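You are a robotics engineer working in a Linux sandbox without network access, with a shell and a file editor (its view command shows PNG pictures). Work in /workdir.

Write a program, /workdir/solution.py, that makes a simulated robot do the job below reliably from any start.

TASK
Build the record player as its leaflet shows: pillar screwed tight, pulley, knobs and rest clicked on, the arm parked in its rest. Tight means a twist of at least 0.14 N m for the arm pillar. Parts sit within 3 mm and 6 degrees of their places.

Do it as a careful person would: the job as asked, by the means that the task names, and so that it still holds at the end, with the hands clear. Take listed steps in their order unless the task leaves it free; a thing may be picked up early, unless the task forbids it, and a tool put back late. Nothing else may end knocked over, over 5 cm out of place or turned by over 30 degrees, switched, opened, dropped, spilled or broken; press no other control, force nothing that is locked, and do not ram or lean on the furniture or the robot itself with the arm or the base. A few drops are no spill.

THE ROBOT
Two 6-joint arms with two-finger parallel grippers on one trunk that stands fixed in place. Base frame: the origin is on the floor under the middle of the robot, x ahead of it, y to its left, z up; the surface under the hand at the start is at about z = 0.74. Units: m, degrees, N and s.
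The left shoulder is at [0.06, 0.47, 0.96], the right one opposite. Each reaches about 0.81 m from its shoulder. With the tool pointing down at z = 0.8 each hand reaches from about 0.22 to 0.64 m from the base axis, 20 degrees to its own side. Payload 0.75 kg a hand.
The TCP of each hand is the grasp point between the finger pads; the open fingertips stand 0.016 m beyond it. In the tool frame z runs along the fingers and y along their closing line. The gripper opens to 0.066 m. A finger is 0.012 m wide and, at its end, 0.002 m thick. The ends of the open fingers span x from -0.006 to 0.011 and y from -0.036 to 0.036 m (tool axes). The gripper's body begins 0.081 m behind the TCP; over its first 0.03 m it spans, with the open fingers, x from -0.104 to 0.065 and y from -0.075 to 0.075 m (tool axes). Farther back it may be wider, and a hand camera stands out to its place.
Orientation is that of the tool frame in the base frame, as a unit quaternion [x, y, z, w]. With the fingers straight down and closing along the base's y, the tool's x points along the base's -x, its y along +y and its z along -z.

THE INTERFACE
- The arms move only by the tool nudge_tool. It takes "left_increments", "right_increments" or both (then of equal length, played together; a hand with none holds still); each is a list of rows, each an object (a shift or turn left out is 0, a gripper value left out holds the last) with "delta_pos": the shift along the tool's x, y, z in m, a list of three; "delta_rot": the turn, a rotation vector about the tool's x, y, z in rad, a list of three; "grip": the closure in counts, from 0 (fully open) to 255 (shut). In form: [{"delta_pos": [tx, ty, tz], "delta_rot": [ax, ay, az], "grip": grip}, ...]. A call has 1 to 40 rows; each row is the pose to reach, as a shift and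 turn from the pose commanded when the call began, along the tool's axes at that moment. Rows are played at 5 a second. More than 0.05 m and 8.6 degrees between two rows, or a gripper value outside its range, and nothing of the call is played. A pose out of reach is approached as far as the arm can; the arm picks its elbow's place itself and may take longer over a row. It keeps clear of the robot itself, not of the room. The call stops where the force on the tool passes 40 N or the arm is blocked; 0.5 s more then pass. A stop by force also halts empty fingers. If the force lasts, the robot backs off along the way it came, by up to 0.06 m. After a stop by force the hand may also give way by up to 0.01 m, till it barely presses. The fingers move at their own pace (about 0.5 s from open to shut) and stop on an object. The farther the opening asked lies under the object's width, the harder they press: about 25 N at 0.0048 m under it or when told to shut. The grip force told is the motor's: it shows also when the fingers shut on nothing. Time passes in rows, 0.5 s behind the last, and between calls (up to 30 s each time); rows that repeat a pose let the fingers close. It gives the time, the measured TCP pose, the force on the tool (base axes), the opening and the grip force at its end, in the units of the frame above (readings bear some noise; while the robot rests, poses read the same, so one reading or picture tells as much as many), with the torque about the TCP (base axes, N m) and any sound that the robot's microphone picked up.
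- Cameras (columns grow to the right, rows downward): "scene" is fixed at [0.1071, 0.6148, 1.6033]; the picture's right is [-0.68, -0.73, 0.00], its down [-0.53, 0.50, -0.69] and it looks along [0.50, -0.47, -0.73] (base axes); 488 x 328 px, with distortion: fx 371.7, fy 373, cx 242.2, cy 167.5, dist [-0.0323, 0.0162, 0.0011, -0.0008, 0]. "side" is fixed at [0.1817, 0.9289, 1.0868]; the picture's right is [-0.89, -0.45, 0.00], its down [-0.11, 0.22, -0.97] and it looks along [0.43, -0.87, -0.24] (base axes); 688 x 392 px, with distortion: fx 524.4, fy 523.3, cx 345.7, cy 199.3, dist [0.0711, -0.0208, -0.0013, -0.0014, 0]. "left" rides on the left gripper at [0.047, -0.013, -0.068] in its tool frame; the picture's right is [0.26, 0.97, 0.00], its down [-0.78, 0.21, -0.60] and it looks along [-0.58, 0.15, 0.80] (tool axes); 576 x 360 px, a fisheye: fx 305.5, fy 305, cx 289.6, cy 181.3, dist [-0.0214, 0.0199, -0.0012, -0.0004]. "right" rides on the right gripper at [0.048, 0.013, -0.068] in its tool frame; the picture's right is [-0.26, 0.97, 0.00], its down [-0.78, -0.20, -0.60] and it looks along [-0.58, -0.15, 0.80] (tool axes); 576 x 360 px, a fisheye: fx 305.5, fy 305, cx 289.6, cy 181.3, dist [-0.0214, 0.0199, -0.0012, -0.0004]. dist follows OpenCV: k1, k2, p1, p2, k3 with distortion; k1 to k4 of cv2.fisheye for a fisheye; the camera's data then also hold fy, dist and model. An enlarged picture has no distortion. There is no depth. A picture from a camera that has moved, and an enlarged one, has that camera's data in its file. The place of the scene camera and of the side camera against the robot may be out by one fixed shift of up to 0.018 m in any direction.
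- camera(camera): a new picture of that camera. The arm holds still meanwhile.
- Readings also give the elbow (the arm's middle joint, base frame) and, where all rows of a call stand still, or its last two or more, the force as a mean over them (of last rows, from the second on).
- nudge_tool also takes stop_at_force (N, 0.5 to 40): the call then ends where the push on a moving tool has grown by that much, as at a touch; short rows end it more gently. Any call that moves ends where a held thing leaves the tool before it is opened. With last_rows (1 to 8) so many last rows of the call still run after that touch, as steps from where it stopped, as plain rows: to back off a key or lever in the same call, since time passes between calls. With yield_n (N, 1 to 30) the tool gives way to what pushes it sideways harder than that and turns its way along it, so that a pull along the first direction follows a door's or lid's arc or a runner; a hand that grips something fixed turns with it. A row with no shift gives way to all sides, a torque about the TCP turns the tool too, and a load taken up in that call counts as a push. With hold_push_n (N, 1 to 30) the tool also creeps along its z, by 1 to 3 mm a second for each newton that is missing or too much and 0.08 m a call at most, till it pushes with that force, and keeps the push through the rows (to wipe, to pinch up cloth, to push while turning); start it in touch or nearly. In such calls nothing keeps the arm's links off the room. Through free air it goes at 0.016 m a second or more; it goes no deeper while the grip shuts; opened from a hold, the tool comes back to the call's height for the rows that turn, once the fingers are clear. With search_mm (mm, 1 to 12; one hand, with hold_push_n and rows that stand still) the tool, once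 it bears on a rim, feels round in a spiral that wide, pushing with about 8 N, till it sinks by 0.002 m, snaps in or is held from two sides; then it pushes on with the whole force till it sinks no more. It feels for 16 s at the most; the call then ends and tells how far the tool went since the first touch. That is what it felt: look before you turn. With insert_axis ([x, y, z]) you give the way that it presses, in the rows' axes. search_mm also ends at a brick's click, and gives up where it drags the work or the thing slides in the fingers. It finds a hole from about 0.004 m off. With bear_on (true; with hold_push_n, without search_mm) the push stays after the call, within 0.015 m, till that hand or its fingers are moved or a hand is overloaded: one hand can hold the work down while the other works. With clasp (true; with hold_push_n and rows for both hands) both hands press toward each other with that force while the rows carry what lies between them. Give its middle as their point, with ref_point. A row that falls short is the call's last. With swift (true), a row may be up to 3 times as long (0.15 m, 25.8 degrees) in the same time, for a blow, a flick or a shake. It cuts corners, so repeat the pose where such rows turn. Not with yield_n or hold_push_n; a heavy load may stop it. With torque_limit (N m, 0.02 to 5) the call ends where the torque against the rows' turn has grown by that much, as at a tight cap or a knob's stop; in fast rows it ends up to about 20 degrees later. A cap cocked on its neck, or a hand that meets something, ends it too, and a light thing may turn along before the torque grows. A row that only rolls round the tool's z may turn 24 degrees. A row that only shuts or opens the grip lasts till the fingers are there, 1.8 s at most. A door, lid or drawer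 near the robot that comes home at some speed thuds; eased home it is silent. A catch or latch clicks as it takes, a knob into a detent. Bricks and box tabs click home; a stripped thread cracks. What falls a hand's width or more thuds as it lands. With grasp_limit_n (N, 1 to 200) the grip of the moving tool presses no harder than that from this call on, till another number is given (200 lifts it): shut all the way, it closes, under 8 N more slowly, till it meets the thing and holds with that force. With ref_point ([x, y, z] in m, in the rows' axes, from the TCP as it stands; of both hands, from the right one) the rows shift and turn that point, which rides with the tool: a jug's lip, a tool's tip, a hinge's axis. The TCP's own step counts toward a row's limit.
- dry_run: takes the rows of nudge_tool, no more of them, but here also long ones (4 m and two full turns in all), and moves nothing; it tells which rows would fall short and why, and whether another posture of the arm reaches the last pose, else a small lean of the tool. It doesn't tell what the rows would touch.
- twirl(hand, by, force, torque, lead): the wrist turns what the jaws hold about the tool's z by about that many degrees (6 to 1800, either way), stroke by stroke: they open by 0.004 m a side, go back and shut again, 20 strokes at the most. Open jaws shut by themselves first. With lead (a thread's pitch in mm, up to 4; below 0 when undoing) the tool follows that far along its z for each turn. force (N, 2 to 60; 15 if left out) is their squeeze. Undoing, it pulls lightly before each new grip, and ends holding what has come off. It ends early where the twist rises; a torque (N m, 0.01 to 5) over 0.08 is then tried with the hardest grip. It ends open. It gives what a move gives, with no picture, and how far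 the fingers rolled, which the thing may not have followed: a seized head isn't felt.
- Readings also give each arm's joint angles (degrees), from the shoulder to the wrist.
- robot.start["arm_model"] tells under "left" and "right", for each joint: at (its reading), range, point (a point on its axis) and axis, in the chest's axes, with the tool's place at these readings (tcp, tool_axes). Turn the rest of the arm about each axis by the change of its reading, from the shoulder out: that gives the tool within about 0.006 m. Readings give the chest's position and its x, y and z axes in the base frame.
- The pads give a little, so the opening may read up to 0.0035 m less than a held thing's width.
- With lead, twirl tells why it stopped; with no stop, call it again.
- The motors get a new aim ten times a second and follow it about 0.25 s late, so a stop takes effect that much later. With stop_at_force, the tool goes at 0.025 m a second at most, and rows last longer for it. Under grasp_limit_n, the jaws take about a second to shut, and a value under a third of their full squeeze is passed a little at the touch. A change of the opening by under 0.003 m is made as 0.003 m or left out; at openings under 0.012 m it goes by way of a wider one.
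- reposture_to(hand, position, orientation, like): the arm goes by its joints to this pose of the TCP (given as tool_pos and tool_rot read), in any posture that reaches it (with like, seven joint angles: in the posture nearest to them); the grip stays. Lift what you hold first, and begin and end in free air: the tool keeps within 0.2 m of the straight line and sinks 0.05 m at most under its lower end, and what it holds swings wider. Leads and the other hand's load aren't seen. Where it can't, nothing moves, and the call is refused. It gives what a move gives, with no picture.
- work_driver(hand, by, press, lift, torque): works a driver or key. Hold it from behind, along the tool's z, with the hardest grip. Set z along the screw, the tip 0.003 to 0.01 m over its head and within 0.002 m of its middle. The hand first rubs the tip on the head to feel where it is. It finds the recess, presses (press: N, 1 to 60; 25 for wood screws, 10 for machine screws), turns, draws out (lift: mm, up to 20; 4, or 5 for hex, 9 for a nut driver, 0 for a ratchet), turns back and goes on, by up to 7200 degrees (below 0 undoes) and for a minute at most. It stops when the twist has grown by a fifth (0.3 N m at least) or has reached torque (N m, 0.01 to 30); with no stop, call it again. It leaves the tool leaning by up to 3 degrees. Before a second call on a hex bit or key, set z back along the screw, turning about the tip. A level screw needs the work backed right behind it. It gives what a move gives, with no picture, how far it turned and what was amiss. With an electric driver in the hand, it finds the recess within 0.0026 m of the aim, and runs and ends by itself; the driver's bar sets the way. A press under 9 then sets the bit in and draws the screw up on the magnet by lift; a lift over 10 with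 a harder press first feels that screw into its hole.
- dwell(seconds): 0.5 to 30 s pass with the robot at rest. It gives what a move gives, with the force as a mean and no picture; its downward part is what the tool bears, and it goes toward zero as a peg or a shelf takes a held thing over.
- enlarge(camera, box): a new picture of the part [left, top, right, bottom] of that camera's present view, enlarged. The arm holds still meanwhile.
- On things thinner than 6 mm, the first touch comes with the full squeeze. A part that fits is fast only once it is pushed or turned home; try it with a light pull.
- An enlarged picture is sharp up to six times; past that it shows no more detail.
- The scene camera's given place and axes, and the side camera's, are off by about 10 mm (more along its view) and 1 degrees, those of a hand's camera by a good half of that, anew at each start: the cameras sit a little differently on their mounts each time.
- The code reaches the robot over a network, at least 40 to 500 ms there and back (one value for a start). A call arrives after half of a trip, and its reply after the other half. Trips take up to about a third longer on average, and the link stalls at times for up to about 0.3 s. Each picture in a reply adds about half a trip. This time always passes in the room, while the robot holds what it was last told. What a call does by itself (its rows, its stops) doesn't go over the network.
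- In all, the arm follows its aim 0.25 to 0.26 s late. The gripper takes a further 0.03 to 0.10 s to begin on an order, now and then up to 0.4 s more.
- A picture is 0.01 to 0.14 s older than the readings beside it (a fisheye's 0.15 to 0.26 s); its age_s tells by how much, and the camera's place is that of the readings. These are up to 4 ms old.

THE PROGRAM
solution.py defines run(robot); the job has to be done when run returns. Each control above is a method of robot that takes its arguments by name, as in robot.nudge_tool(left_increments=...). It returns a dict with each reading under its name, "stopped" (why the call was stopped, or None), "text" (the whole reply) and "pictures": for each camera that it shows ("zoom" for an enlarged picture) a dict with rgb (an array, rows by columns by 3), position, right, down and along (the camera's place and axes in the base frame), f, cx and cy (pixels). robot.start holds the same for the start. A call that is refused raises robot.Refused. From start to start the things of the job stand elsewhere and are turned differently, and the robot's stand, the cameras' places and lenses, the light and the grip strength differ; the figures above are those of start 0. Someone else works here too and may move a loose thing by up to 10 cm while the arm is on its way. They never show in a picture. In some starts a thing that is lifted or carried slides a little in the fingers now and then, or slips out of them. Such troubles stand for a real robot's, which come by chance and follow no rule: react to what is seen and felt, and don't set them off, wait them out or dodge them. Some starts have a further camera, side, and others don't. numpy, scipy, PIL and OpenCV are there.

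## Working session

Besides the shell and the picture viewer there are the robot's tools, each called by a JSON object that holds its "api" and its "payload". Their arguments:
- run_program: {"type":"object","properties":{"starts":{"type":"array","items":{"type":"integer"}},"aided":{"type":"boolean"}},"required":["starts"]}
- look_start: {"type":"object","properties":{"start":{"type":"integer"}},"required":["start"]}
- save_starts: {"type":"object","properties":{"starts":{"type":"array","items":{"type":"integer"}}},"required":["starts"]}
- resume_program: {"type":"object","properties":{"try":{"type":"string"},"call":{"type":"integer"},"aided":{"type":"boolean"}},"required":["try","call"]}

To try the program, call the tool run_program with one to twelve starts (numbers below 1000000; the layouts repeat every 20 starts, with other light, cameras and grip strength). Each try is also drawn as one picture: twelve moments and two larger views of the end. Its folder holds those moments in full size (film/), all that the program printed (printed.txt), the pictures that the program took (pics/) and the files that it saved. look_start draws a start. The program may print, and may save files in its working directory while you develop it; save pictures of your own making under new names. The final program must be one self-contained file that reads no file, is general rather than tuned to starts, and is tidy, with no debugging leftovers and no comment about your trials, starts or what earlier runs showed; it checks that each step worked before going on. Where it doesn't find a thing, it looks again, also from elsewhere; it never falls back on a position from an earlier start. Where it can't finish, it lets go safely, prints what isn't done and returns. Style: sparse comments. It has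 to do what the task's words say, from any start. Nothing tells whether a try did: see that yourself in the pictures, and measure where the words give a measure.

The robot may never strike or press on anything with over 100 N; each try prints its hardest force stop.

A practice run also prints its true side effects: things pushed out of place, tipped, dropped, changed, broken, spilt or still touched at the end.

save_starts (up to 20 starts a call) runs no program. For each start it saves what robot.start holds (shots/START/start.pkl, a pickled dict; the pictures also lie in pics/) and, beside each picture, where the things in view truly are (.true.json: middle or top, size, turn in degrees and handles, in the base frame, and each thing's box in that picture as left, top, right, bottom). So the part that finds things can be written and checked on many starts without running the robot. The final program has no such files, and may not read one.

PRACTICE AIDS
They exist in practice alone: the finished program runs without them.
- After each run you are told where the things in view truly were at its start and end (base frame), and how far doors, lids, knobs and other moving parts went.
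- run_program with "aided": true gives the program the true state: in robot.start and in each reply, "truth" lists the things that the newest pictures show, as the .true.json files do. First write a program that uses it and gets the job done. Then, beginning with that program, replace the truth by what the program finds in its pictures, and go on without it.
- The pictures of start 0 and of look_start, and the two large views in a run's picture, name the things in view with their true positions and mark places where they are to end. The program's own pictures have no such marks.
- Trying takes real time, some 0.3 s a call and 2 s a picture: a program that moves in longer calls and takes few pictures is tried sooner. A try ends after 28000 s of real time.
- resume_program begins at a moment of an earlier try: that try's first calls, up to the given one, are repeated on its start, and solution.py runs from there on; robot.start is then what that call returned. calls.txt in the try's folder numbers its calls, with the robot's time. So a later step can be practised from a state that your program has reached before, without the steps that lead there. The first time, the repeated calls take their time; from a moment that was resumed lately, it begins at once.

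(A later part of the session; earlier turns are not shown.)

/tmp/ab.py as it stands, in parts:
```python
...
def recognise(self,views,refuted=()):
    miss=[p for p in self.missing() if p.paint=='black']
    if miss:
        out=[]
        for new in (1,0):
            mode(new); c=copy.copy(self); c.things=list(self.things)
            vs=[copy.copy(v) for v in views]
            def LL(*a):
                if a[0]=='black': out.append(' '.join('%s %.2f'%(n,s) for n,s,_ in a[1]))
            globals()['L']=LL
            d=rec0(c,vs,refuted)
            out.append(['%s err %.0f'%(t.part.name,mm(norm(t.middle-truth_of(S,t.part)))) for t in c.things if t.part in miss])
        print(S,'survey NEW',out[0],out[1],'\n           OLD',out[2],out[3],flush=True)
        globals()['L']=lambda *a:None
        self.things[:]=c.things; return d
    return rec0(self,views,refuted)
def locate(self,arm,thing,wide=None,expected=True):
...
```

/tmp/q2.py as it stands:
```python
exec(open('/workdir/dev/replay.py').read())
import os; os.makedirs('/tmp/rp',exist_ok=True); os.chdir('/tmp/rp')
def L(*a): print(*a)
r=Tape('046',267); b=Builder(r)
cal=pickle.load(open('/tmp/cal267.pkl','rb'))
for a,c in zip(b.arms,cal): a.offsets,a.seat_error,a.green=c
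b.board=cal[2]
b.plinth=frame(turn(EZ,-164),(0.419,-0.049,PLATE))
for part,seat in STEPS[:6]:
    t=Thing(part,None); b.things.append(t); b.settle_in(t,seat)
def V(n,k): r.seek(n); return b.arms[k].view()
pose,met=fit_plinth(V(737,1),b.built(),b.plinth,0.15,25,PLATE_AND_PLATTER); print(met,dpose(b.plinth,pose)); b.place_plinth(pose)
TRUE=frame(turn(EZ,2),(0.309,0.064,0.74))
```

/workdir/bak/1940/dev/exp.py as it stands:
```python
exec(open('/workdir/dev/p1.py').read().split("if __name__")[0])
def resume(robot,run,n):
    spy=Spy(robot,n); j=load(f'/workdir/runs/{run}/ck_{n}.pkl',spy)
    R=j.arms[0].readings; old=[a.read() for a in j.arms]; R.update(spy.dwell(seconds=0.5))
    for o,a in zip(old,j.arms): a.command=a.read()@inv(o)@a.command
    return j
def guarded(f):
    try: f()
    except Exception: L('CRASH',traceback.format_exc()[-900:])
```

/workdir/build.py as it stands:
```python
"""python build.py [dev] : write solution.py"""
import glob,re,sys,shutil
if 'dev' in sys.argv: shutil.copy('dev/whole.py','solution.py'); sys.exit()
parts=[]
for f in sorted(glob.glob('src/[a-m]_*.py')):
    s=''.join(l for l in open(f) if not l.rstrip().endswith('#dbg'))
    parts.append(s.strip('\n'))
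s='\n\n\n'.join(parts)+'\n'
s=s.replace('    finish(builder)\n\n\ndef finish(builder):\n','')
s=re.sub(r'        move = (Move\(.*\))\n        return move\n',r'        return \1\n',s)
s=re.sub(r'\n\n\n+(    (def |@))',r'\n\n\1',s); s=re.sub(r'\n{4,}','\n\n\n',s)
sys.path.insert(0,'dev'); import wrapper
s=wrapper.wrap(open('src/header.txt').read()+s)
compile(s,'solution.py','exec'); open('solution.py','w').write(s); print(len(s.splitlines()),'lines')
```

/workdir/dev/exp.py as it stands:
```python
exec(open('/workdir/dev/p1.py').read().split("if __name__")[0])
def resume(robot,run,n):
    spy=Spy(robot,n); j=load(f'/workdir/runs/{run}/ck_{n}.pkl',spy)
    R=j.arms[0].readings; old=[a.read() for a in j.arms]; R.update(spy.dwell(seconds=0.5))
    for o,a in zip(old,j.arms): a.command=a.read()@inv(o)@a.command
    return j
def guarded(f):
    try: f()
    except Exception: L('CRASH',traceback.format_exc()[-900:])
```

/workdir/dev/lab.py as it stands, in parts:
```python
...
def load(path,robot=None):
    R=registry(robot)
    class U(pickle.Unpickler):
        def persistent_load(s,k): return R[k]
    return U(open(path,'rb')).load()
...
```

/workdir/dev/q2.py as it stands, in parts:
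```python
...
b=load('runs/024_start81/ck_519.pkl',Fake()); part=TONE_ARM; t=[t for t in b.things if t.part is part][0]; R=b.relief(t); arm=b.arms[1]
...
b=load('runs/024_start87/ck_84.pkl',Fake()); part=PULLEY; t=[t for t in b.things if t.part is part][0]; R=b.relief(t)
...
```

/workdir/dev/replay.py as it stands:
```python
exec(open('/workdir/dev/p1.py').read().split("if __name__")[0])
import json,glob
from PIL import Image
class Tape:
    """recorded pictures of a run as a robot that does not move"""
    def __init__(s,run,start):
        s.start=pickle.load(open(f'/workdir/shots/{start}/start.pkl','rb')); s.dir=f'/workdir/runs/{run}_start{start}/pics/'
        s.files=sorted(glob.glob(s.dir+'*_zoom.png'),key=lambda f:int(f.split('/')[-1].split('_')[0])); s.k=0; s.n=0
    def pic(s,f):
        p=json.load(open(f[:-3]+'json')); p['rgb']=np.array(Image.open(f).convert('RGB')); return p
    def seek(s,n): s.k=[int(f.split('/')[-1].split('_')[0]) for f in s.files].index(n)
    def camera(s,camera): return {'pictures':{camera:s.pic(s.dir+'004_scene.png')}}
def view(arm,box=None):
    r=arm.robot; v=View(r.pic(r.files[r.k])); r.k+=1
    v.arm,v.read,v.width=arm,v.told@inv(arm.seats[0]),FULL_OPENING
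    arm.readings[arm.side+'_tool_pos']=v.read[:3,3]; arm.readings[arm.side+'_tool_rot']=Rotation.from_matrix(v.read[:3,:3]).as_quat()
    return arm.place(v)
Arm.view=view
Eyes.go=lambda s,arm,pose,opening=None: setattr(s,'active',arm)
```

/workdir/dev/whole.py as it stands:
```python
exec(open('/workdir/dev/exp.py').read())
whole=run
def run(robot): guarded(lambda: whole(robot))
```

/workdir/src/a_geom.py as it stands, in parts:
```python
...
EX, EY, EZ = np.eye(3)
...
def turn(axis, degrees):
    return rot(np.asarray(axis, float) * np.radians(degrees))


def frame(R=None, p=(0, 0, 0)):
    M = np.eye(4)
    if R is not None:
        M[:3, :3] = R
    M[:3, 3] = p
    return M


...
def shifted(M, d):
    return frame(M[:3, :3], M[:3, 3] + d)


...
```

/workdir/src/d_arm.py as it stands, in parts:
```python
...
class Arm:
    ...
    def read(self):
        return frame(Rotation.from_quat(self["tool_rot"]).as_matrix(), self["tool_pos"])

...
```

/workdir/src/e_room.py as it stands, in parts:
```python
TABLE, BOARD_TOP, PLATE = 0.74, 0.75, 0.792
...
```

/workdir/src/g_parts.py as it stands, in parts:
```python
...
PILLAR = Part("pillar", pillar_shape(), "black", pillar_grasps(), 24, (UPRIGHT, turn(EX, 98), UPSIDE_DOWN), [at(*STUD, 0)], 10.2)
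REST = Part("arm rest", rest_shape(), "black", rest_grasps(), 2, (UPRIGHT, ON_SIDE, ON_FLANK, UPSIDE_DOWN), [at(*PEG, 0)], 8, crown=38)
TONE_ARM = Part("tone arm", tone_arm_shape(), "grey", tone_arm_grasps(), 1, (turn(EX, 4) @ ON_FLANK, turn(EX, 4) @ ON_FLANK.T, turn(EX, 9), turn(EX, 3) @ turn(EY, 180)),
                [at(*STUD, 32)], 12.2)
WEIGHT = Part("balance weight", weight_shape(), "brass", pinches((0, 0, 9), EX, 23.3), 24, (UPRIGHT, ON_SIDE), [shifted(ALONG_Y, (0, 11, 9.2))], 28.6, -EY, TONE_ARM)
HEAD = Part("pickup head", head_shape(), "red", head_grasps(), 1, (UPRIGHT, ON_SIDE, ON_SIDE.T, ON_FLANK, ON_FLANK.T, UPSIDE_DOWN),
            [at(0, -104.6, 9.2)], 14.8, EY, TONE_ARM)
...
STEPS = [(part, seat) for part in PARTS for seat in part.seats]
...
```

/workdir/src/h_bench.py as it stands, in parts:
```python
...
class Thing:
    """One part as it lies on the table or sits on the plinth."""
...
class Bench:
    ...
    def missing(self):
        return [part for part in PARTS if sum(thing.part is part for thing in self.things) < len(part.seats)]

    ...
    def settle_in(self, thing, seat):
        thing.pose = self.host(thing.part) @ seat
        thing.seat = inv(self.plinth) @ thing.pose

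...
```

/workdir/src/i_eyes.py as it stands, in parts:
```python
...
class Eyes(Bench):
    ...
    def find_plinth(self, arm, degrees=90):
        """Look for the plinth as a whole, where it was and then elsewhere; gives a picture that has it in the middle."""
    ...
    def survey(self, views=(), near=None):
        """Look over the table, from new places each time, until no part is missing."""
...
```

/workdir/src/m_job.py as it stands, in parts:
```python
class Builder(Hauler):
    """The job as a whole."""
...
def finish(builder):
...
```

```bash
cd /workdir && cat > /tmp/q5.py <<'E'
exec(open('/tmp/q2.py').read())
for new in (0,1):
    print('NEW' if new else 'OLD')
    for p in (PILLAR,REST):
        for s in p.shape.solids: s.paint='glossy' if new else 'black'
    b.things=b.things[:6]
    for name in (TONE_ARM,WEIGHT,HEAD): b.things.append(Thing(name,frame(None,(0.6,-0.33,0.76))))
    t=Thing(REST,shifted(TRUE,(0.002,-0.001,0.001))); b.things.append(t); r.seek(740)
    try: b.locate(b.arms[0],t); print(mm(t.middle))
    except Lost as e: print(e)
    b.things.pop()
    for group_ in (((746,0),(748,0)),((746,0),(748,0),(750,0),(752,0),(755,1),(760,1),(762,1))):
        b.recognise([V(n,k) for n,k in group_]); b.things=b.things[:9]
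E
python /tmp/q5.py
python - <<'E'
s=open('/tmp/ab.py').read()
s=s.replace("    miss=[p for p in self.missing() if p.paint=='black']\n","    if getattr(self,'once',0): raise KeyError('done')\n    self.once=1\n    miss=[p for p in self.missing() if p.paint=='black']\n")
open('/tmp/ab.py','w').write(s)
E
(OMP_NUM_THREADS=1 OPENBLAS_NUM_THREADS=1 timeout 500 python /tmp/ab.py 045 273 260 261 262 > /tmp/ab1.txt 2>&1 &
OMP_NUM_THREADS=1 OPENBLAS_NUM_THREADS=1 timeout 500 python /tmp/ab.py 046 265 267 269 270 277 279 > /tmp/ab2.txt 2>&1; wait); cat /tmp/ab1.txt /tmp/ab2.txt | cut -c1-200
```

```text
0.6564763754844349 [ 0.3 -6.2 -2. ] [ 0.6  1.1 -0.2]
OLD
locate arm rest 0.52 [-4.6  6.7 -1.1] [-0.   0.5  0.2] [16, 17]
the arm rest is no longer there
black [('rest', np.float32(0.5), 1)]
black [('rest', np.float32(0.47), 2)]
NEW
locate arm rest 0.69 [-4.6  6.7 -1.2] [-0.   0.5  0.1] [18, 19]
[306.4  69.5 762.8]
black [('rest', np.float32(0.72), 1), ('rest', np.float32(0.6), 1)]
 found arm rest [311.7  54.  745.6] tilt 94 0.72 20
black [('rest', np.float32(0.72), 1), ('rest', np.float32(0.68), 2), ('rest', np.float32(0.54), 2)]
 found arm rest [311.7  54.  745.6] tilt 94 0.72 21
273 survey NEW llar 0.81 rest 0.80 rest 0.64 llar 0.53 rest 0.51 rest 0.45 llar 0.43 rest 0.42 llar 0.42 llar 0.41 ['pillar err 5', 'arm rest err 6'] 
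           OLD rest 0.80 llar 0.72 rest 0.64 llar 0.50 llar 0.43 rest 0.40 ['arm rest err 5', 'pillar err 4']
273   locate arm rest NEW (['0.00'], False) OLD (['0.00'], False) diff 0.0 mm 0.0 deg err 5
273   locate pillar NEW (['0.00'], False) OLD (['0.00'], False) diff 0.0 mm 0.0 deg err 4
273 ERR KeyError('done')
260 survey NEW llar 0.84 llar 0.81 rest 0.71 rest 0.63 rest 0.63 llar 0.52 rest 0.49 rest 0.49 ['pillar err 8', 'arm rest err 6'] 
           OLD llar 0.81 llar 0.75 rest 0.71 rest 0.70 rest 0.62 llar 0.49 rest 0.42 ['pillar err 7', 'arm rest err 6']
260   locate pillar NEW (['0.87'], True) OLD (['0.83'], True) diff 0.0 mm 0.0 deg err 6
260   locate arm rest NEW (['0.81'], True) OLD (['0.80'], True) diff 0.0 mm 0.0 deg err 7
261 survey NEW llar 0.86 llar 0.81 rest 0.79 rest 0.67 llar 0.66 rest 0.65 rest 0.61 llar 0.58 rest 0.45 llar 0.42 llar 0.40 ['pillar err 4', 'arm rest err 5'] 
           OLD llar 0.81 llar 0.70 rest 0.68 rest 0.67 llar 0.66 rest 0.65 rest 0.61 llar 0.43 ['pillar err 3', 'arm rest err 5']
261   locate pillar NEW (['0.86'], True) OLD (['0.81'], True) diff 0.0 mm 0.0 deg err 2
261   locate arm rest NEW (['0.80'], True) OLD (['0.74'], True) diff 0.2 mm 0.2 deg err 4
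262 survey NEW rest 0.79 llar 0.77 rest 0.73 rest 0.63 llar 0.62 llar 0.56 rest 0.50 rest 0.49 rest 0.48 llar 0.42 ['arm rest err 4', 'pillar err 5'] 
           OLD rest 0.80 rest 0.71 rest 0.60 llar 0.56 llar 0.55 llar 0.50 rest 0.42 rest 0.42 ['arm rest err 4', 'pillar err 90']
262   locate arm rest NEW (['0.80'], True) OLD (['0.77'], True) diff 0.0 mm 0.1 deg err 4
262   locate pillar NEW (['0.22'], False) OLD (['0.16'], False) diff 0.0 mm 0.0 deg err 90
262 ERR KeyError('done')
265 survey NEW llar 0.77 rest 0.76 llar 0.66 rest 0.65 rest 0.58 llar 0.53 rest 0.48 rest 0.48 rest 0.48 rest 0.47 rest 0.45 ['pillar err 7', 'arm rest err 7'] 
           OLD rest 0.80 llar 0.66 rest 0.65 llar 0.60 rest 0.56 rest 0.45 rest 0.45 llar 0.45 rest 0.44 ['arm rest err 7', 'pillar err 8']
265   locate arm rest NEW (['0.88'], True) OLD (['0.86'], True) diff 0.0 mm 0.0 deg err 6
265   locate pillar NEW (['0.84'], True) OLD (['0.79'], True) diff 0.0 mm 0.0 deg err 6
267 survey NEW rest 0.81 llar 0.76 rest 0.76 llar 0.70 llar 0.69 rest 0.62 rest 0.59 llar 0.56 rest 0.49 rest 0.47 rest 0.46 llar 0.46 llar 0.45 rest 0.44 ['arm rest err 6', 'pillar err 8'] 
           OLD rest 0.77 llar 0.76 rest 0.76 llar 0.63 rest 0.62 rest 0.60 llar 0.58 rest 0.58 llar 0.52 rest 0.50 llar 0.45 rest 0.40 ['arm rest err 6', 'pillar err 11']
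267   locate arm rest NEW (['0.88'], True) OLD (['0.86'], True) diff 0.1 mm 0.1 deg err 6
267   locate pillar NEW (['0.86'], True) OLD (['0.78'], True) diff 0.0 mm 0.0 deg err 7
267 ERR KeyError('done')
269 survey NEW llar 0.86 rest 0.76 rest 0.64 llar 0.60 rest 0.51 rest 0.48 rest 0.47 rest 0.45 llar 0.42 llar 0.41 rest 0.41 ['pillar err 12', 'arm rest err 6'] 
           OLD llar 0.78 rest 0.77 rest 0.68 llar 0.54 rest 0.47 rest 0.47 ['pillar err 9', 'arm rest err 6']
269   locate pillar NEW (['0.85'], True) OLD (['0.82'], True) diff 0.0 mm 0.0 deg err 8
269   locate arm rest NEW (['0.84'], True) OLD (['0.87'], True) diff 0.0 mm 0.0 deg err 7
270 survey NEW llar 0.80 rest 0.72 llar 0.68 rest 0.62 rest 0.62 rest 0.62 llar 0.61 llar 0.58 rest 0.58 rest 0.58 llar 0.57 rest 0.53 llar 0.52 rest 0.43 llar 0.42 llar 0.41 ['pillar err 10', 'arm re
           OLD rest 0.78 llar 0.71 llar 0.68 rest 0.62 rest 0.62 llar 0.61 llar 0.58 rest 0.58 rest 0.57 llar 0.47 rest 0.47 rest 0.42 llar 0.42 ['arm rest err 10', 'pillar err 9']
270   locate arm rest NEW (['0.84'], True) OLD (['0.84'], True) diff 0.3 mm 2.7 deg err 8
270   locate pillar NEW (['0.84'], True) OLD (['0.79'], True) diff 0.0 mm 0.0 deg err 8
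```

```bash
cd /workdir && cp /tmp/cal267.pkl dev/ && cat > solution.py <<'E'
exec(open('/workdir/dev/exp.py').read())
def go(robot):
    spy=Spy(robot,686)
    s0=pickle.load(open('/workdir/shots/267/start.pkl','rb')); spy.start=s0
    b=Builder(spy); cal=pickle.load(open('/workdir/dev/cal267.pkl','rb'))
    b.arms[0].readings.update(spy.dwell(seconds=0.5))
    for a,c in zip(b.arms,cal):
        a.offsets,a.seat_error,a.green=c; a.command=a.read()
    b.board=cal[2]; b.plinth=frame(turn(EZ,-164),(0.419,-0.043,PLATE))
    for part,seat in STEPS[:6]:
        t=Thing(part,None); b.things.append(t); b.settle_in(t,seat)
    b.active=b.arms[1]
    b.find_plinth(b.active,25); b.survey(near=np.array((0.31,0.06,0.76)))
    finish(b)
def run(robot): guarded(lambda: go(robot))
E
```

```text
(no output)
```

{"api": "resume_program", "payload": {"try": "046_start267", "call": 686}}

```text
start 267: the program ran to its end; ended at 1821 s after 255 calls; force stops 0; side effects: none; picture: runs/049_start267/film.png
truly, at the start (base frame, m): player plinth middle [0.544, -0.012, 0.779], turned -164.0 degrees; idler wheel middle [0.394, 0.395, 0.755], turned -154.0 degrees; turntable platter middle [0.572, 0.234, 0.77], turned -73.0 degrees; tone arm middle [0.624, -0.284, 0.764], turned -98.0 degrees; balance weight middle [0.565, -0.36, 0.762], turned -90.0 degrees; pickup head middle [0.647, -0.386, 0.759], turned -83.0 degrees; motor pulley middle [0.362, 0.079, 0.746], turned -90.0 degrees; arm pillar middle [0.494, -0.305, 0.766], turned 123.0 degrees; arm rest middle [0.385, -0.278, 0.757], turned 96.0 degrees; control knob middle [0.418, 0.282, 0.758], turned 18.0 degrees; control knob middle [0.358, 0.182, 0.753], turned 16.0 degrees; green work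 board middle [0.535, -0.01, 0.754], turned -90.0 degrees
truly, at the end (base frame, m): player plinth middle [0.418, -0.049, 0.778], turned -164.0 degrees; idler wheel middle [0.499, -0.075, 0.801], turned 101.0 degrees; turntable platter middle [0.457, -0.043, 0.814], turned -102.0 degrees; tone arm middle [0.345, -0.086, 0.825], turned -165.0 degrees; balance weight middle [0.361, -0.144, 0.831], turned -165.0 degrees; pickup head middle [0.323, -0.008, 0.827], turned -164.0 degrees; motor pulley middle [0.492, -0.05, 0.802], turned -157.0 degrees; arm pillar middle [0.356, -0.124, 0.806], turned 8.0 degrees; arm rest middle [0.335, -0.05, 0.812], turned 15.0 degrees; control knob middle [0.368, 0.016, 0.799], turned -12.0 degrees; control knob middle [0.498, 0.053, 0.802], turned 91.0 degrees
The record player is built.
```

```bash
cd /workdir && python build.py && md5sum solution.py && R=$(ls -d runs/04[7-9]_start267 | tail -1) && grep -E "TROUBLE|CRASH|STEP|SEAT|found|^plan|^locate|^aim|fed|stirred|^held" $R/log.txt | cut -c1-190 | head -60
```

```text
2309 lines
b22d9fe1eeca327bd4c6efc026109f91  solution.py
 found arm rest [309.   66.9 758.1] tilt 0 0.81 1
locate arm rest 0.69 [-1.9  3.4  4.6] [ 0.   0.1 -9.1] [2, 3]
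 found pickup head [ 641.2 -382.6  757.8] tilt 3 0.83 4
 found balance weight [ 560.5 -355.7  757.8] tilt 87 0.80 5
 found tone arm [694.8 179.7 759.4] tilt 89 0.75 6
locate pickup head 0.88 [-2.2 -0.6  1.1] [-1.4  2.8  0.4] [7, 8]
locate balance weight 0.89 [ 2.2  7.  -1.8] [ 3.9 -2.9  0. ] [9, 10]
locate tone arm 0.56 [25.7 -5.4  1. ] [ -0.3 -29.2 -13.3] [11, 12]
 found tone arm [ 624.4 -273.   758.4] tilt 87 0.70 13
locate tone arm 0.70 [ 2.2 -6.7  8.7] [ -2.2 -86.4  -1.7] [14, 15]
locate arm rest 0.69 [ 0.2 -0.2 -0.5] [-0.1 -0.2  0.3] [16, 17]
plan arm rest left goal cost 0.0 0.1 0.0 w14/22 tilt 8 8
held met 0.81 [-0.3  0.5 -0.8] [ 0.4 -0.5 -0.9] w 0.0129 19
held met 0.81 [0.1 0.1 0.3] [-0.2 -0.4 -0.4] w 0.0129 20
aim met 0.67 [ 0.3 -0.4 -0.6] [-0.1  0.5 -0.6] [ 0. -0. -0.] [22, 23]
  fed left 4.2 side [0.2 0.4 0. ] ang 0.1 F [-0.2  0.6  1.2] T [0.12 0.06 0.  ] w 0.0129  772
== CK STEP 6 arm rest call 783 t 1558 cpu 91 mem 379
locate tone arm 0.69 [ 0.2 -0.2  0.7] [ 0.1  0.2 -0. ] [24, 25]
plan tone arm right goal cost 0.1 0.5 0.0 w22/30 tilt 17 15
held met 0.82 [ 0.5 -0.  -0.2] [-0.3  1.3  0.3] w 0.0204 27
held met 0.84 [ 0.3  0.2 -0.4] [-0.1 -0.1  0. ] w 0.0204 28
aim met 0.80 [ 0.2 -0.7 -1.5] [ 0.1  0.7 -1.5] [0. 0. 0.] [30, 31]
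  fed left 8.6 side [0.5 0.1 0. ] ang 0.2 F [-2.4 -2.4  1. ] T [-0.07  0.1  -0.03] w 0.0204  818
locate tone arm 0.71 [-0.6 -0.3 -1.2] [-0.1  0.4 -0. ] [32, 33]
SEAT tone arm short -2.0 beside 1.3 0.8 deg [-1.2  0.3 -1.9]
== CK STEP 7 tone arm call 832 t 1631 cpu 113 mem 379
locate balance weight 0.88 [ 0.5 -0.1 -0.1] [-0.2 -0.3  0. ] [35, 36]
plan balance weight right goal cost 0.0 0.2 0.0 w23/31 tilt 1 1
held met 0.81 [-0.   0.4  1.2] [ 0.   0.8 -0.1] w 0.0224 38
held met 0.81 [0.1 0.1 0.1] [-0.  -0.   0.1] w 0.0224 39
aim met 0.82 [ 0.2 -0.6 -0.6] [-0.1  0.7 -1. ] [ 0.6 -0.  -0.2] [41, 42]
  fed left 26.8 side [-1.2 -0.4 -0.7] ang 0.4 F [-1.9 -6.9  4.4] T [0.06 0.01 0.04] w 0.0224  867
  stirred left 19.5 side [ 1.4  0.4 -1.4] ang 0.6 F [-1.6 -0.8  0.3] T [-0.03  0.06  0.01] w 0.0224  868
locate balance weight 0.79 [ 2.5  0.3 -0.1] [  0.6   2.2 179.1] [43, 44]
SEAT balance weight short -0.2 beside 1.9 0.4 deg [ 1.  -0.2  1.7]
== CK STEP 8 balance weight call 883 t 1710 cpu 119 mem 379
locate pickup head 0.89 [-0.1  0.2  0.2] [ 0.4 -0.1 -0.1] [46, 47]
plan pickup head right goal cost 0.0 0.3 0.0 w18/26 tilt 7 8
held met 0.86 [-0.7  0.4  0. ] [0.1 0.6 0.1] w 0.0174 49
held met 0.84 [-0.  -0.1 -0.1] [ 0.5  0.9 -0. ] w 0.0174 50
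aim met 0.63 [ 0.5 -0.1  0.6] [0.5 0.2 1.2] [ 0.3 -0.9 -0.4] [52, 53]
  fed left 17.4 side [0.4 0.1 0. ] ang 1.6 F [ 2.6  6.6 -0.9] T [ 0.03 -0.02 -0.02] w 0.0174  912
  stirred left 13.2 side [-2.  -0.6 -1.4] ang 0.6 F [ 2.4  5.6 -0.1] T [-0.03  0.09 -0.05] w 0.0174  913
  stirred left 7.2 side [-1.1 -0.3 -2.6] ang 0.6 F [-0.8  2.2 -0.5] T [-0.07  0.06 -0.05] w 0.0174  914
locate pickup head 0.84 [-0.9 -0.9 -2.4] [3.3 0.3 0.3] [54, 55]
SEAT pickup head short -0.3 beside 2.0 3.5 deg [-1.2  0.1 -0.7]
== CK STEP 9 pickup head call 928 t 1788 cpu 128 mem 379
locate tone arm 0.66 [-0.9  0.7 -0.4] [-0.4  0.7 -0. ] [57, 58]
SEAT tone arm short -0.4 beside 0.4 0.8 deg [-0.4  0.2 -0.6]
locate balance weight 0.82 [ 0.5 -1.7 -0.2] [-0.2  0.3 -0. ] [60, 61]
SEAT balance weight short 0.1 beside 1.6 0.3 deg [0.9 0.1 1.4]
```

```bash
cd /workdir && diff bak/solution_045.py solution.py; mkdir -p bak/0050 && cp src/* bak/0050/ && cp solution.py bak/solution_050.py; grep -nE "#dbg|\bL\(|checkpoint|open\(|pickle" solution.py; python -B -c "import solution" && echo "267r 418 -49 778 -164 499 -75 801 101 457 -43 814 -102 345 -86 825 -165 361 -144 831 -165 323 -8 827 -164 492 -50 802 -157 356 -124 806 8 335 -50 812 15 368 16 799 -12 498 53 802 91" | python dev/chk.py
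```

```text
164a165,167
>             # The sides of a glossy black part take the hue of the ground, but are far darker than it.
>             dip = cv2.morphologyEx(hues[..., 2], cv2.MORPH_BLACKHAT, np.ones((int(0.16 * self.focal[0]) | 1,) * 2))
>             maps["glossy"] = maps["black"] + (maps["green"] + maps["wood"]) * np.clip((dip - 0.45) / 0.2, 0, 1)
567,568c570,571
<     s.lathe([(13.5, 0), (13.5, 13.4)], "black")
<     s.lathe([(11.05, 13.4), (11.05, 17.9), (11.05, 32)], "black", rings=(1, 2))
---
>     s.lathe([(13.5, 0), (13.5, 13.4)], "glossy")
>     s.lathe([(11.05, 13.4), (11.05, 17.9), (11.05, 32)], "glossy", rings=(1, 2))
574,575c577,578
<     s.block((-6.75, 6.75), (-6.75, 6.75), (0, 8.9), "black")
<     s.block((-6.75, 6.75), (-6.75, 6.75), (8.9, 36.8), "black")
---
>     s.block((-6.75, 6.75), (-6.75, 6.75), (0, 8.9), "glossy")
>     s.block((-6.75, 6.75), (-6.75, 6.75), (8.9, 36.8), "glossy")
577c580
<         s.block((side * 5.6, side * 6.9), (-7.2, 7.2), (36.8, 46), "black", edges=False)
---
>         s.block((side * 5.6, side * 6.9), (-7.2, 7.2), (36.8, 46), "glossy", edges=False)
267r worst 0.9 player plinth | dz 0.6 0.5 -0.3 -0.3 0.1 0.1 -0.2 -0.1 -0.3 0.1 -0.0 | yaw arm/weight/head/rest [-1. -1.  0. -1.] tilt 1.4
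```

{"api": "run_program", "payload": {"starts": [266,268,271,272,274,275,276,278]}}

```text
start 266: the program ran to its end; ended at 1712 s after 853 calls; force stops 0; side effects: none; picture: runs/050_start266/film.png
truly, at the start (base frame, m): player plinth middle [0.411, 0.149, 0.777], turned -4.0 degrees; idler wheel middle [0.43, 0.543, 0.755], turned -5.0 degrees; turntable platter middle [0.59, 0.4, 0.77], turned -90.0 degrees; tone arm middle [0.693, 0.12, 0.756], turned 53.0 degrees; balance weight middle [0.565, -0.21, 0.762], turned -90.0 degrees; pickup head middle [0.476, -0.273, 0.759], turned 71.0 degrees; motor pulley middle [0.46, 0.438, 0.757], turned -145.0 degrees; arm pillar middle [0.59, -0.025, 0.766], turned 67.0 degrees; arm rest middle [0.631, -0.242, 0.757], turned -142.0 degrees; control knob middle [0.59, 0.565, 0.758], turned -125.0 degrees; control knob middle [0.36, 0.35, 0.751], turned 85.0 degrees; green work board middle [0.535, 0.14, 0.754], turned -90.0 degrees
truly, at the end (base frame, m): player plinth middle [0.41, 0.149, 0.777], turned -3.0 degrees; idler wheel middle [0.342, 0.199, 0.797], turned -81.0 degrees; turntable platter middle [0.37, 0.156, 0.812], turned -137.0 degrees; tone arm middle [0.49, 0.161, 0.828], turned -3.0 degrees; balance weight middle [0.493, 0.22, 0.834], turned -3.0 degrees; pickup head middle [0.485, 0.08, 0.831], turned -2.0 degrees; motor pulley middle [0.34, 0.174, 0.798], turned -162.0 degrees; arm pillar middle [0.492, 0.2, 0.809], turned 16.0 degrees; arm rest middle [0.488, 0.123, 0.816], turned -2.0 degrees; control knob middle [0.436, 0.072, 0.8], turned 174.0 degrees; control knob middle [0.301, 0.079, 0.797], turned 80.0 degrees; green work board middle [0.535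, 0.14, 0.754], turned -90.0 degrees
Trying again: the pulley is no longer there
Trying again: the pulley is not home
Trying again: the knob is not home
The record player is built.

start 268: the program ran to its end; ended at 1368 s after 719 calls; force stops 0; side effects: none; picture: runs/050_start268/film.png
truly, at the start (base frame, m): player plinth middle [0.449, -0.05, 0.777], turned -2.0 degrees; idler wheel middle [0.42, 0.198, 0.755], turned -72.0 degrees; turntable platter middle [0.616, 0.251, 0.77], turned -37.0 degrees; tone arm middle [0.689, -0.2, 0.764], turned -27.0 degrees; balance weight middle [0.605, -0.337, 0.762], turned -90.0 degrees; pickup head middle [0.442, -0.326, 0.759], turned -126.0 degrees; motor pulley middle [0.581, 0.083, 0.757], turned 30.0 degrees; arm pillar middle [0.567, -0.343, 0.766], turned -86.0 degrees; arm rest middle [0.435, -0.289, 0.757], turned -130.0 degrees; control knob middle [0.436, 0.4, 0.758], turned 144.0 degrees; control knob middle [0.504, 0.437, 0.758], turned 5.0 degrees; green work board middle [0.577, 0.013, 0.754], turned -90.0 degrees
truly, at the end (base frame, m): player plinth middle [0.374, -0.002, 0.775], turned 10.0 degrees; idler wheel middle [0.295, 0.031, 0.792], turned -91.0 degrees; turntable platter middle [0.332, -0.004, 0.809], turned -88.0 degrees; tone arm middle [0.448, 0.028, 0.828], turned 10.0 degrees; balance weight middle [0.437, 0.087, 0.833], turned 10.0 degrees; pickup head middle [0.463, -0.053, 0.831], turned 11.0 degrees; motor pulley middle [0.299, 0.006, 0.794], turned -12.0 degrees; arm pillar middle [0.442, 0.067, 0.809], turned -148.0 degrees; arm rest middle [0.455, -0.009, 0.816], turned 10.0 degrees; control knob middle [0.283, -0.095, 0.792], turned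 19.0 degrees; control knob middle [0.416, -0.071, 0.799], turned -83.0 degrees
Trying again: the pulley is not home
The record player is built.

start 271: the program ran to its end; ended at 1854 s after 921 calls; force stops 0; side effects: none; picture: runs/050_start271/film.png
truly, at the start (base frame, m): player plinth middle [0.5, 0.09, 0.779], turned -90.0 degrees; idler wheel middle [0.364, 0.178, 0.753], turned 74.0 degrees; turntable platter middle [0.577, 0.392, 0.77], turned -40.0 degrees; tone arm middle [0.404, -0.148, 0.758], turned 155.0 degrees; balance weight middle [0.565, -0.26, 0.762], turned -90.0 degrees; pickup head middle [0.667, -0.079, 0.759], turned 36.0 degrees; motor pulley middle [0.631, 0.177, 0.757], turned 29.0 degrees; arm pillar middle [0.651, 0.129, 0.766], turned 83.0 degrees; arm rest middle [0.378, -0.029, 0.757], turned -176.0 degrees; control knob middle [0.442, 0.349, 0.758], turned 118.0 degrees; control knob middle [0.391, 0.293, 0.758], turned 139.0 degrees; green work board middle [0.535, 0.09, 0.754], turned -90.0 degrees
truly, at the end (base frame, m): player plinth middle [0.465, 0.24, 0.779], turned -94.0 degrees; idler wheel middle [0.516, 0.307, 0.8], turned 83.0 degrees; turntable platter middle [0.473, 0.28, 0.815], turned -62.0 degrees; tone arm middle [0.475, 0.159, 0.828], turned -94.0 degrees; balance weight middle [0.534, 0.155, 0.834], turned -94.0 degrees; pickup head middle [0.394, 0.164, 0.831], turned -94.0 degrees; motor pulley middle [0.491, 0.309, 0.802], turned 15.0 degrees; arm pillar middle [0.514, 0.156, 0.809], turned 15.0 degrees; arm rest middle [0.437, 0.162, 0.816], turned 86.0 degrees; control knob middle [0.387, 0.216, 0.802], turned 98.0 degrees; control knob middle [0.397, 0.35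, 0.802], turned 132.0 degrees
Trying again: stopped in row 15 (left hand): the held thing left the tool; the commanded pose is now the measured one
Trying again: what the hand was to take is not there
Trying again: the idler wheel is no longer there
The record player is built.

start 272: the program ran to its end; ended at 1568 s after 883 calls; force stops 0; side effects: none; picture: runs/050_start272/film.png
truly, at the start (base frame, m): player plinth middle [0.672, -0.129, 0.777], turned -5.0 degrees; idler wheel middle [0.415, 0.375, 0.753], turned 46.0 degrees; turntable platter middle [0.624, 0.193, 0.77], turned -96.0 degrees; tone arm middle [0.603, -0.299, 0.76], turned 73.0 degrees; balance weight middle [0.539, -0.412, 0.762], turned -96.0 degrees; pickup head middle [0.413, -0.283, 0.759], turned 64.0 degrees; motor pulley middle [0.521, 0.335, 0.757], turned 74.0 degrees; arm pillar middle [0.637, -0.408, 0.766], turned -28.0 degrees; arm rest middle [0.581, -0.46, 0.757], turned -41.0 degrees; control knob middle [0.435, 0.173, 0.758], turned -101.0 degrees; control knob middle [0.443, 0.299, 0.758], turned 179.0 degrees; green work board middle [0.543, -0.061, 0.754], turned -96.0 degrees
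truly, at the end (base frame, m): player plinth middle [0.407, -0.112, 0.777], turned -12.0 degrees; idler wheel middle [0.346, -0.052, 0.797], turned 91.0 degrees; turntable platter middle [0.368, -0.099, 0.812], turned -123.0 degrees; tone arm middle [0.488, -0.112, 0.828], turned -11.0 degrees; balance weight middle [0.499, -0.054, 0.834], turned -11.0 degrees; pickup head middle [0.471, -0.192, 0.831], turned -11.0 degrees; motor pulley middle [0.341, -0.077, 0.798], turned -3.0 degrees; arm pillar middle [0.496, -0.074, 0.809], turned -138.0 degrees; arm rest middle [0.48, -0.149, 0.816], turned -11.0 degrees; control knob middle [0.288, -0.165, 0.797], turned -26.0 degrees; control knob middle [0.421, -0.192, 0.8], turned 51.0 degrees
Trying again: the pulley is not home
Trying again: the knob is not home
Trying again: what the hand was to take is not there
Trying again: the knob is no longer there
The record player is built.

start 274: the program ran to its end; ended at 1727 s after 865 calls; force stops 0; side effects: none; picture: runs/050_start274/film.png
truly, at the start (base frame, m): player plinth middle [0.535, -0.057, 0.779], turned -3.0 degrees; idler wheel middle [0.421, 0.153, 0.755], turned 122.0 degrees; turntable platter middle [0.602, 0.268, 0.77], turned -2.0 degrees; tone arm middle [0.675, -0.409, 0.756], turned 25.0 degrees; balance weight middle [0.58, -0.345, 0.762], turned -92.0 degrees; pickup head middle [0.513, -0.396, 0.759], turned -86.0 degrees; motor pulley middle [0.425, 0.373, 0.757], turned 12.0 degrees; arm pillar middle [0.701, -0.252, 0.766], turned -103.0 degrees; arm rest middle [0.687, -0.204, 0.757], turned -137.0 degrees; control knob middle [0.514, 0.406, 0.758], turned -1.0 degrees; control knob middle [0.439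, 0.246, 0.758], turned -76.0 degrees
truly, at the end (base frame, m): player plinth middle [0.377, 0.062, 0.776], turned 10.0 degrees; idler wheel middle [0.298, 0.095, 0.793], turned -120.0 degrees; turntable platter middle [0.336, 0.06, 0.809], turned -143.0 degrees; tone arm middle [0.45, 0.092, 0.828], turned 10.0 degrees; balance weight middle [0.44, 0.151, 0.833], turned -170.0 degrees; pickup head middle [0.464, 0.012, 0.831], turned 10.0 degrees; motor pulley middle [0.302, 0.07, 0.794], turned 4.0 degrees; arm pillar middle [0.445, 0.131, 0.809], turned -164.0 degrees; arm rest middle [0.458, 0.055, 0.816], turned -170.0 degrees; control knob middle [0.419, -0.007, 0.8], turned -66.0 degrees; control knob middle [0.287, -0.031, 0.793], turned -81.0 degrees
Trying again: stopped in row 6 (left hand): the held thing left the tool; the commanded pose is now the measured one
Trying again: the grasp has missed
The record player is built.

start 275: the program ran to its end; ended at 1224 s after 774 calls; force stops 0; side effects: none; picture: runs/050_start275/film.png
truly, at the start (base frame, m): player plinth middle [0.621, 0.075, 0.779], turned -92.0 degrees; idler wheel middle [0.423, 0.23, 0.755], turned 54.0 degrees; turntable platter middle [0.614, 0.32, 0.77], turned -89.0 degrees; tone arm middle [0.582, -0.125, 0.76], turned -67.0 degrees; balance weight middle [0.604, -0.291, 0.762], turned -89.0 degrees; pickup head middle [0.413, -0.257, 0.759], turned 110.0 degrees; motor pulley middle [0.44, 0.439, 0.757], turned -61.0 degrees; arm pillar middle [0.555, -0.264, 0.766], turned 93.0 degrees; arm rest middle [0.629, -0.246, 0.757], turned 68.0 degrees; control knob middle [0.427, 0.281, 0.758], turned 169.0 degrees; control knob middle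 [0.602, 0.455, 0.758], turned -50.0 degrees; green work board middle [0.566, 0.058, 0.754], turned -89.0 degrees
truly, at the end (base frame, m): player plinth middle [0.442, 0.021, 0.779], turned -119.0 degrees; idler wheel middle [0.517, 0.061, 0.8], turned 26.0 degrees; turntable platter middle [0.466, 0.054, 0.815], turned -119.0 degrees; tone arm middle [0.418, -0.056, 0.829], turned -119.0 degrees; balance weight middle [0.47, -0.085, 0.834], turned -119.0 degrees; pickup head middle [0.346, -0.018, 0.831], turned -118.0 degrees; motor pulley middle [0.495, 0.074, 0.802], turned -109.0 degrees; arm pillar middle [0.452, -0.075, 0.809], turned -38.0 degrees; arm rest middle [0.384, -0.038, 0.816], turned -119.0 degrees; control knob middle [0.427, 0.15, 0.802], turned 153.0 degrees; control knob middle [0.361, 0.032, 0.802], turned -106.0 degrees
Trying again: what the hand was to take is not there
Trying again: the idler wheel is no longer there
Trying again: the knob is not home
Trying again: the arm rest is not home
The record player is built.

start 276: the program ran to its end; ended at 1410 s after 806 calls; force stops 0; side effects: none; picture: runs/050_start276/film.png
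truly, at the start (base frame, m): player plinth middle [0.489, 0.072, 0.779], turned -91.0 degrees; idler wheel middle [0.43, 0.446, 0.755], turned 119.0 degrees; turntable platter middle [0.579, 0.391, 0.77], turned 144.0 degrees; tone arm middle [0.475, -0.203, 0.766], turned 80.0 degrees; balance weight middle [0.55, -0.279, 0.762], turned -91.0 degrees; pickup head middle [0.469, -0.331, 0.759], turned 156.0 degrees; motor pulley middle [0.385, 0.267, 0.757], turned -129.0 degrees; arm pillar middle [0.605, -0.093, 0.766], turned 39.0 degrees; arm rest middle [0.555, -0.079, 0.757], turned -146.0 degrees; control knob middle [0.363, 0.164, 0.758], turned 48.0 degrees; control knob middle [0.366, 0.336, 0.758], turned 13.0 degrees; green work board middle [0.524, 0.071, 0.754], turned -91.0 degrees
truly, at the end (base frame, m): player plinth middle [0.438, 0.049, 0.779], turned -138.0 degrees; idler wheel middle [0.522, 0.063, 0.8], turned 86.0 degrees; turntable platter middle [0.471, 0.073, 0.815], turned 110.0 degrees; tone arm middle [0.389, -0.016, 0.828], turned -138.0 degrees; balance weight middle [0.429, -0.06, 0.834], turned -138.0 degrees; pickup head middle [0.334, 0.044, 0.831], turned -137.0 degrees; motor pulley middle [0.504, 0.082, 0.802], turned -160.0 degrees; arm pillar middle [0.415, -0.045, 0.809], turned 166.0 degrees; arm rest middle [0.363, 0.012, 0.816], turned 43.0 degrees; control knob middle [0.464, 0.176, 0.802], turned 46.0 degrees; control knob middle [0.364, 0.085, 0.802], turned -19.0 degrees
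Trying again: the pickup head is not home
The record player is built.

start 278: the program ran to its end; ended at 1887 s after 933 calls; force stops 0; side effects: none; picture: runs/050_start278/film.png
truly, at the start (base frame, m): player plinth middle [0.505, -0.055, 0.779], turned -91.0 degrees; idler wheel middle [0.389, 0.418, 0.755], turned -159.0 degrees; turntable platter middle [0.586, 0.252, 0.77], turned -90.0 degrees; tone arm middle [0.508, -0.301, 0.76], turned 166.0 degrees; balance weight middle [0.561, -0.358, 0.762], turned -90.0 degrees; pickup head middle [0.524, -0.463, 0.756], turned -1.0 degrees; motor pulley middle [0.373, -0.077, 0.757], turned 96.0 degrees; arm pillar middle [0.371, 0.055, 0.766], turned -170.0 degrees; arm rest middle [0.561, -0.458, 0.747], turned -96.0 degrees; control knob middle [0.386, 0.187, 0.758], turned 147.0 degrees; control knob middle [0.435, 0.141, 0.758], turned -104.0 degrees; green work board middle [0.531, -0.008, 0.754], turned -90.0 degrees
truly, at the end (base frame, m): player plinth middle [0.493, -0.058, 0.779], turned -97.0 degrees; idler wheel middle [0.548, 0.007, 0.8], turned -120.0 degrees; turntable platter middle [0.503, -0.019, 0.815], turned 173.0 degrees; tone arm middle [0.5, -0.139, 0.828], turned -97.0 degrees; balance weight middle [0.559, -0.147, 0.834], turned -97.0 degrees; pickup head middle [0.419, -0.129, 0.831], turned -97.0 degrees; motor pulley middle [0.523, 0.01, 0.802], turned 106.0 degrees; arm pillar middle [0.538, -0.144, 0.809], turned 45.0 degrees; arm rest middle [0.462, -0.135, 0.816], turned 84.0 degrees; control knob middle [0.414, -0.079, 0.802], turned 91.0 degrees; control knob middle [0.431, 0.055, 0.802], turned -110.0 degrees
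Trying again: the grasp has missed
Trying again: the pillar is no longer there
Trying again: the arm rest is not home
Trying again: the pickup head is no longer there
The record player is built.
```

```bash
cd /workdir && md5sum solution.py && cat dev/chk.py && python dev/chk.py <<'EOF'
266 410 149 777 -3 342 199 797 -81 370 156 812 -137 490 161 828 -3 493 220 834 -3 485 80 831 -2 340 174 798 -162 492 200 809 16 488 123 816 -2 436 72 800 174 301 79 797 80
268 374 -2 775 10 295 31 792 -91 332 -4 809 -88 448 28 828 10 437 87 833 10 463 -53 831 11 299 6 794 -12 442 67 809 -148 455 -9 816 10 283 -95 792 19 416 -71 799 -83
271 465 240 779 -94 516 307 800 83 473 280 815 -62 475 159 828 -94 534 155 834 -94 394 164 831 -94 491 309 802 15 514 156 809 15 437 162 816 86 387 216 802 98 397 350 802 132
272 407 -112 777 -12 346 -52 797 91 368 -99 812 -123 488 -112 828 -11 499 -54 834 -11 471 -192 831 -11 341 -77 798 -3 496 -74 809 -138 480 -149 816 -11 288 -165 797 -26 421 -192 800 51
274 377 62 776 10 298 95 793 -120 336 60 809 -143 450 92 828 10 440 151 833 -170 464 12 831 10 302 70 794 4 445 131 809 -164 458 55 816 -170 419 -7 800 -66 287 -31 793 -81
275 442 21 779 -119 517 61 800 26 466 54 815 -119 418 -56 829 -119 470 -85 834 -119 346 -18 831 -118 495 74 802 -109 452 -75 809 -38 384 -38 816 -119 427 150 802 153 361 32 802 -106
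276 438 49 779 -138 522 63 800 86 471 73 815 110 389 -16 828 -138 429 -60 834 -138 334 44 831 -137 504 82 802 -160 415 -45 809 166 363 12 816 43 464 176 802 46 364 85 802 -19
278 493 -58 779 -97 548 7 800 -120 503 -19 815 173 500 -139 828 -97 559 -147 834 -97 419 -129 831 -97 523 10 802 106 538 -144 809 45 462 -135 816 84 414 -79 802 91 431 55 802 -110
EOF
```

```text
b22d9fe1eeca327bd4c6efc026109f91  solution.py
"""python dev/chk.py < text : residuals of the true end places against the finished player (rigid fit)."""
import re,sys,numpy as np
from scipy.spatial.transform import Rotation
N={'player plinth':(0,0,-13),'idler wheel':(-71,46.6,8),'turntable platter':(-39.8,5,23),'tone arm':(80.3,16,36.6),'balance weight':(80.3,76,41.6),'pickup head':(80.3,-65,39),
   'motor pulley':(-71,20.8,10),'arm pillar':(80.3,55,17),'arm rest':(80.3,-22.1,24)}
K=[(-104.8,-75.8,10),(30.1,-75.8,10)]
for line in sys.stdin:
    if not line.strip(): continue
    tag,rest=line.split(None,1)
    v=np.array([float(x) for x in re.findall(r'-?\d+\.?\d*',rest)]).reshape(-1,4)
    names=list(N)+['knob','knob']; best=None
    P=v[:,:3]*(1000 if v[0,2]<2 else 1)
    for k in (K,K[::-1]):
        A=np.array(list(N.values())+k,float)
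        R=Rotation.align_vectors(P-P.mean(0),A-A.mean(0))[0]; res=R.inv().apply(P-P.mean(0))-(A-A.mean(0))
        if best is None or np.abs(res).sum()<best[0]: best=(np.abs(res).sum(),res,R)
    res,R=best[1:]; d=np.linalg.norm(res,axis=1); yaw=(v[:,3]-v[0,3]+90)%180-90
    print(tag,'worst %.1f %s'%(d.max(),names[d.argmax()]),'| dz',' '.join('%.1f'%z for z in res[:,2]),'| yaw arm/weight/head/rest',yaw[[3,4,5,8]],'tilt %.1f'%np.degrees(np.arccos(R.as_matrix()[2,2])))
266 worst 1.0 idler wheel | dz 0.1 0.5 0.0 -0.6 0.1 0.4 -0.3 -0.2 0.2 -0.3 -0.0 | yaw arm/weight/head/rest [0. 0. 1. 1.] tilt 1.4
268 worst 1.5 pickup head | dz 0.3 -0.1 0.4 -0.3 -0.3 0.3 -0.1 0.2 0.3 -0.3 -0.2 | yaw arm/weight/head/rest [0. 0. 1. 0.] tilt 2.9
271 worst 0.9 balance weight | dz 0.0 -0.1 0.0 -0.6 0.3 0.1 -0.0 -0.0 0.1 0.1 0.1 | yaw arm/weight/head/rest [0. 0. 0. 0.] tilt 0.1
272 worst 0.8 tone arm | dz 0.0 0.5 -0.0 -0.6 0.1 0.5 -0.4 -0.2 0.3 -0.0 -0.3 | yaw arm/weight/head/rest [1. 1. 1. 1.] tilt 1.4
274 worst 1.1 pickup head | dz 0.9 0.5 -0.1 -0.5 -0.3 -0.1 -0.5 0.2 -0.0 0.2 -0.2 | yaw arm/weight/head/rest [0. 0. 0. 0.] tilt 2.8
275 worst 0.9 pickup head | dz -0.1 -0.0 -0.0 0.2 0.1 -0.1 -0.0 -0.2 -0.1 0.2 0.0 | yaw arm/weight/head/rest [0. 0. 1. 0.] tilt 0.1
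276 worst 0.7 player plinth | dz 0.0 -0.1 -0.0 -0.6 0.2 0.2 -0.1 -0.1 0.1 0.2 0.2 | yaw arm/weight/head/rest [0. 0. 1. 1.] tilt 0.1
278 worst 0.9 tone arm | dz 0.0 0.0 0.0 -0.6 0.4 0.0 0.0 -0.0 0.0 0.0 0.1 | yaw arm/weight/head/rest [0. 0. 0. 1.] tilt 0.0
```

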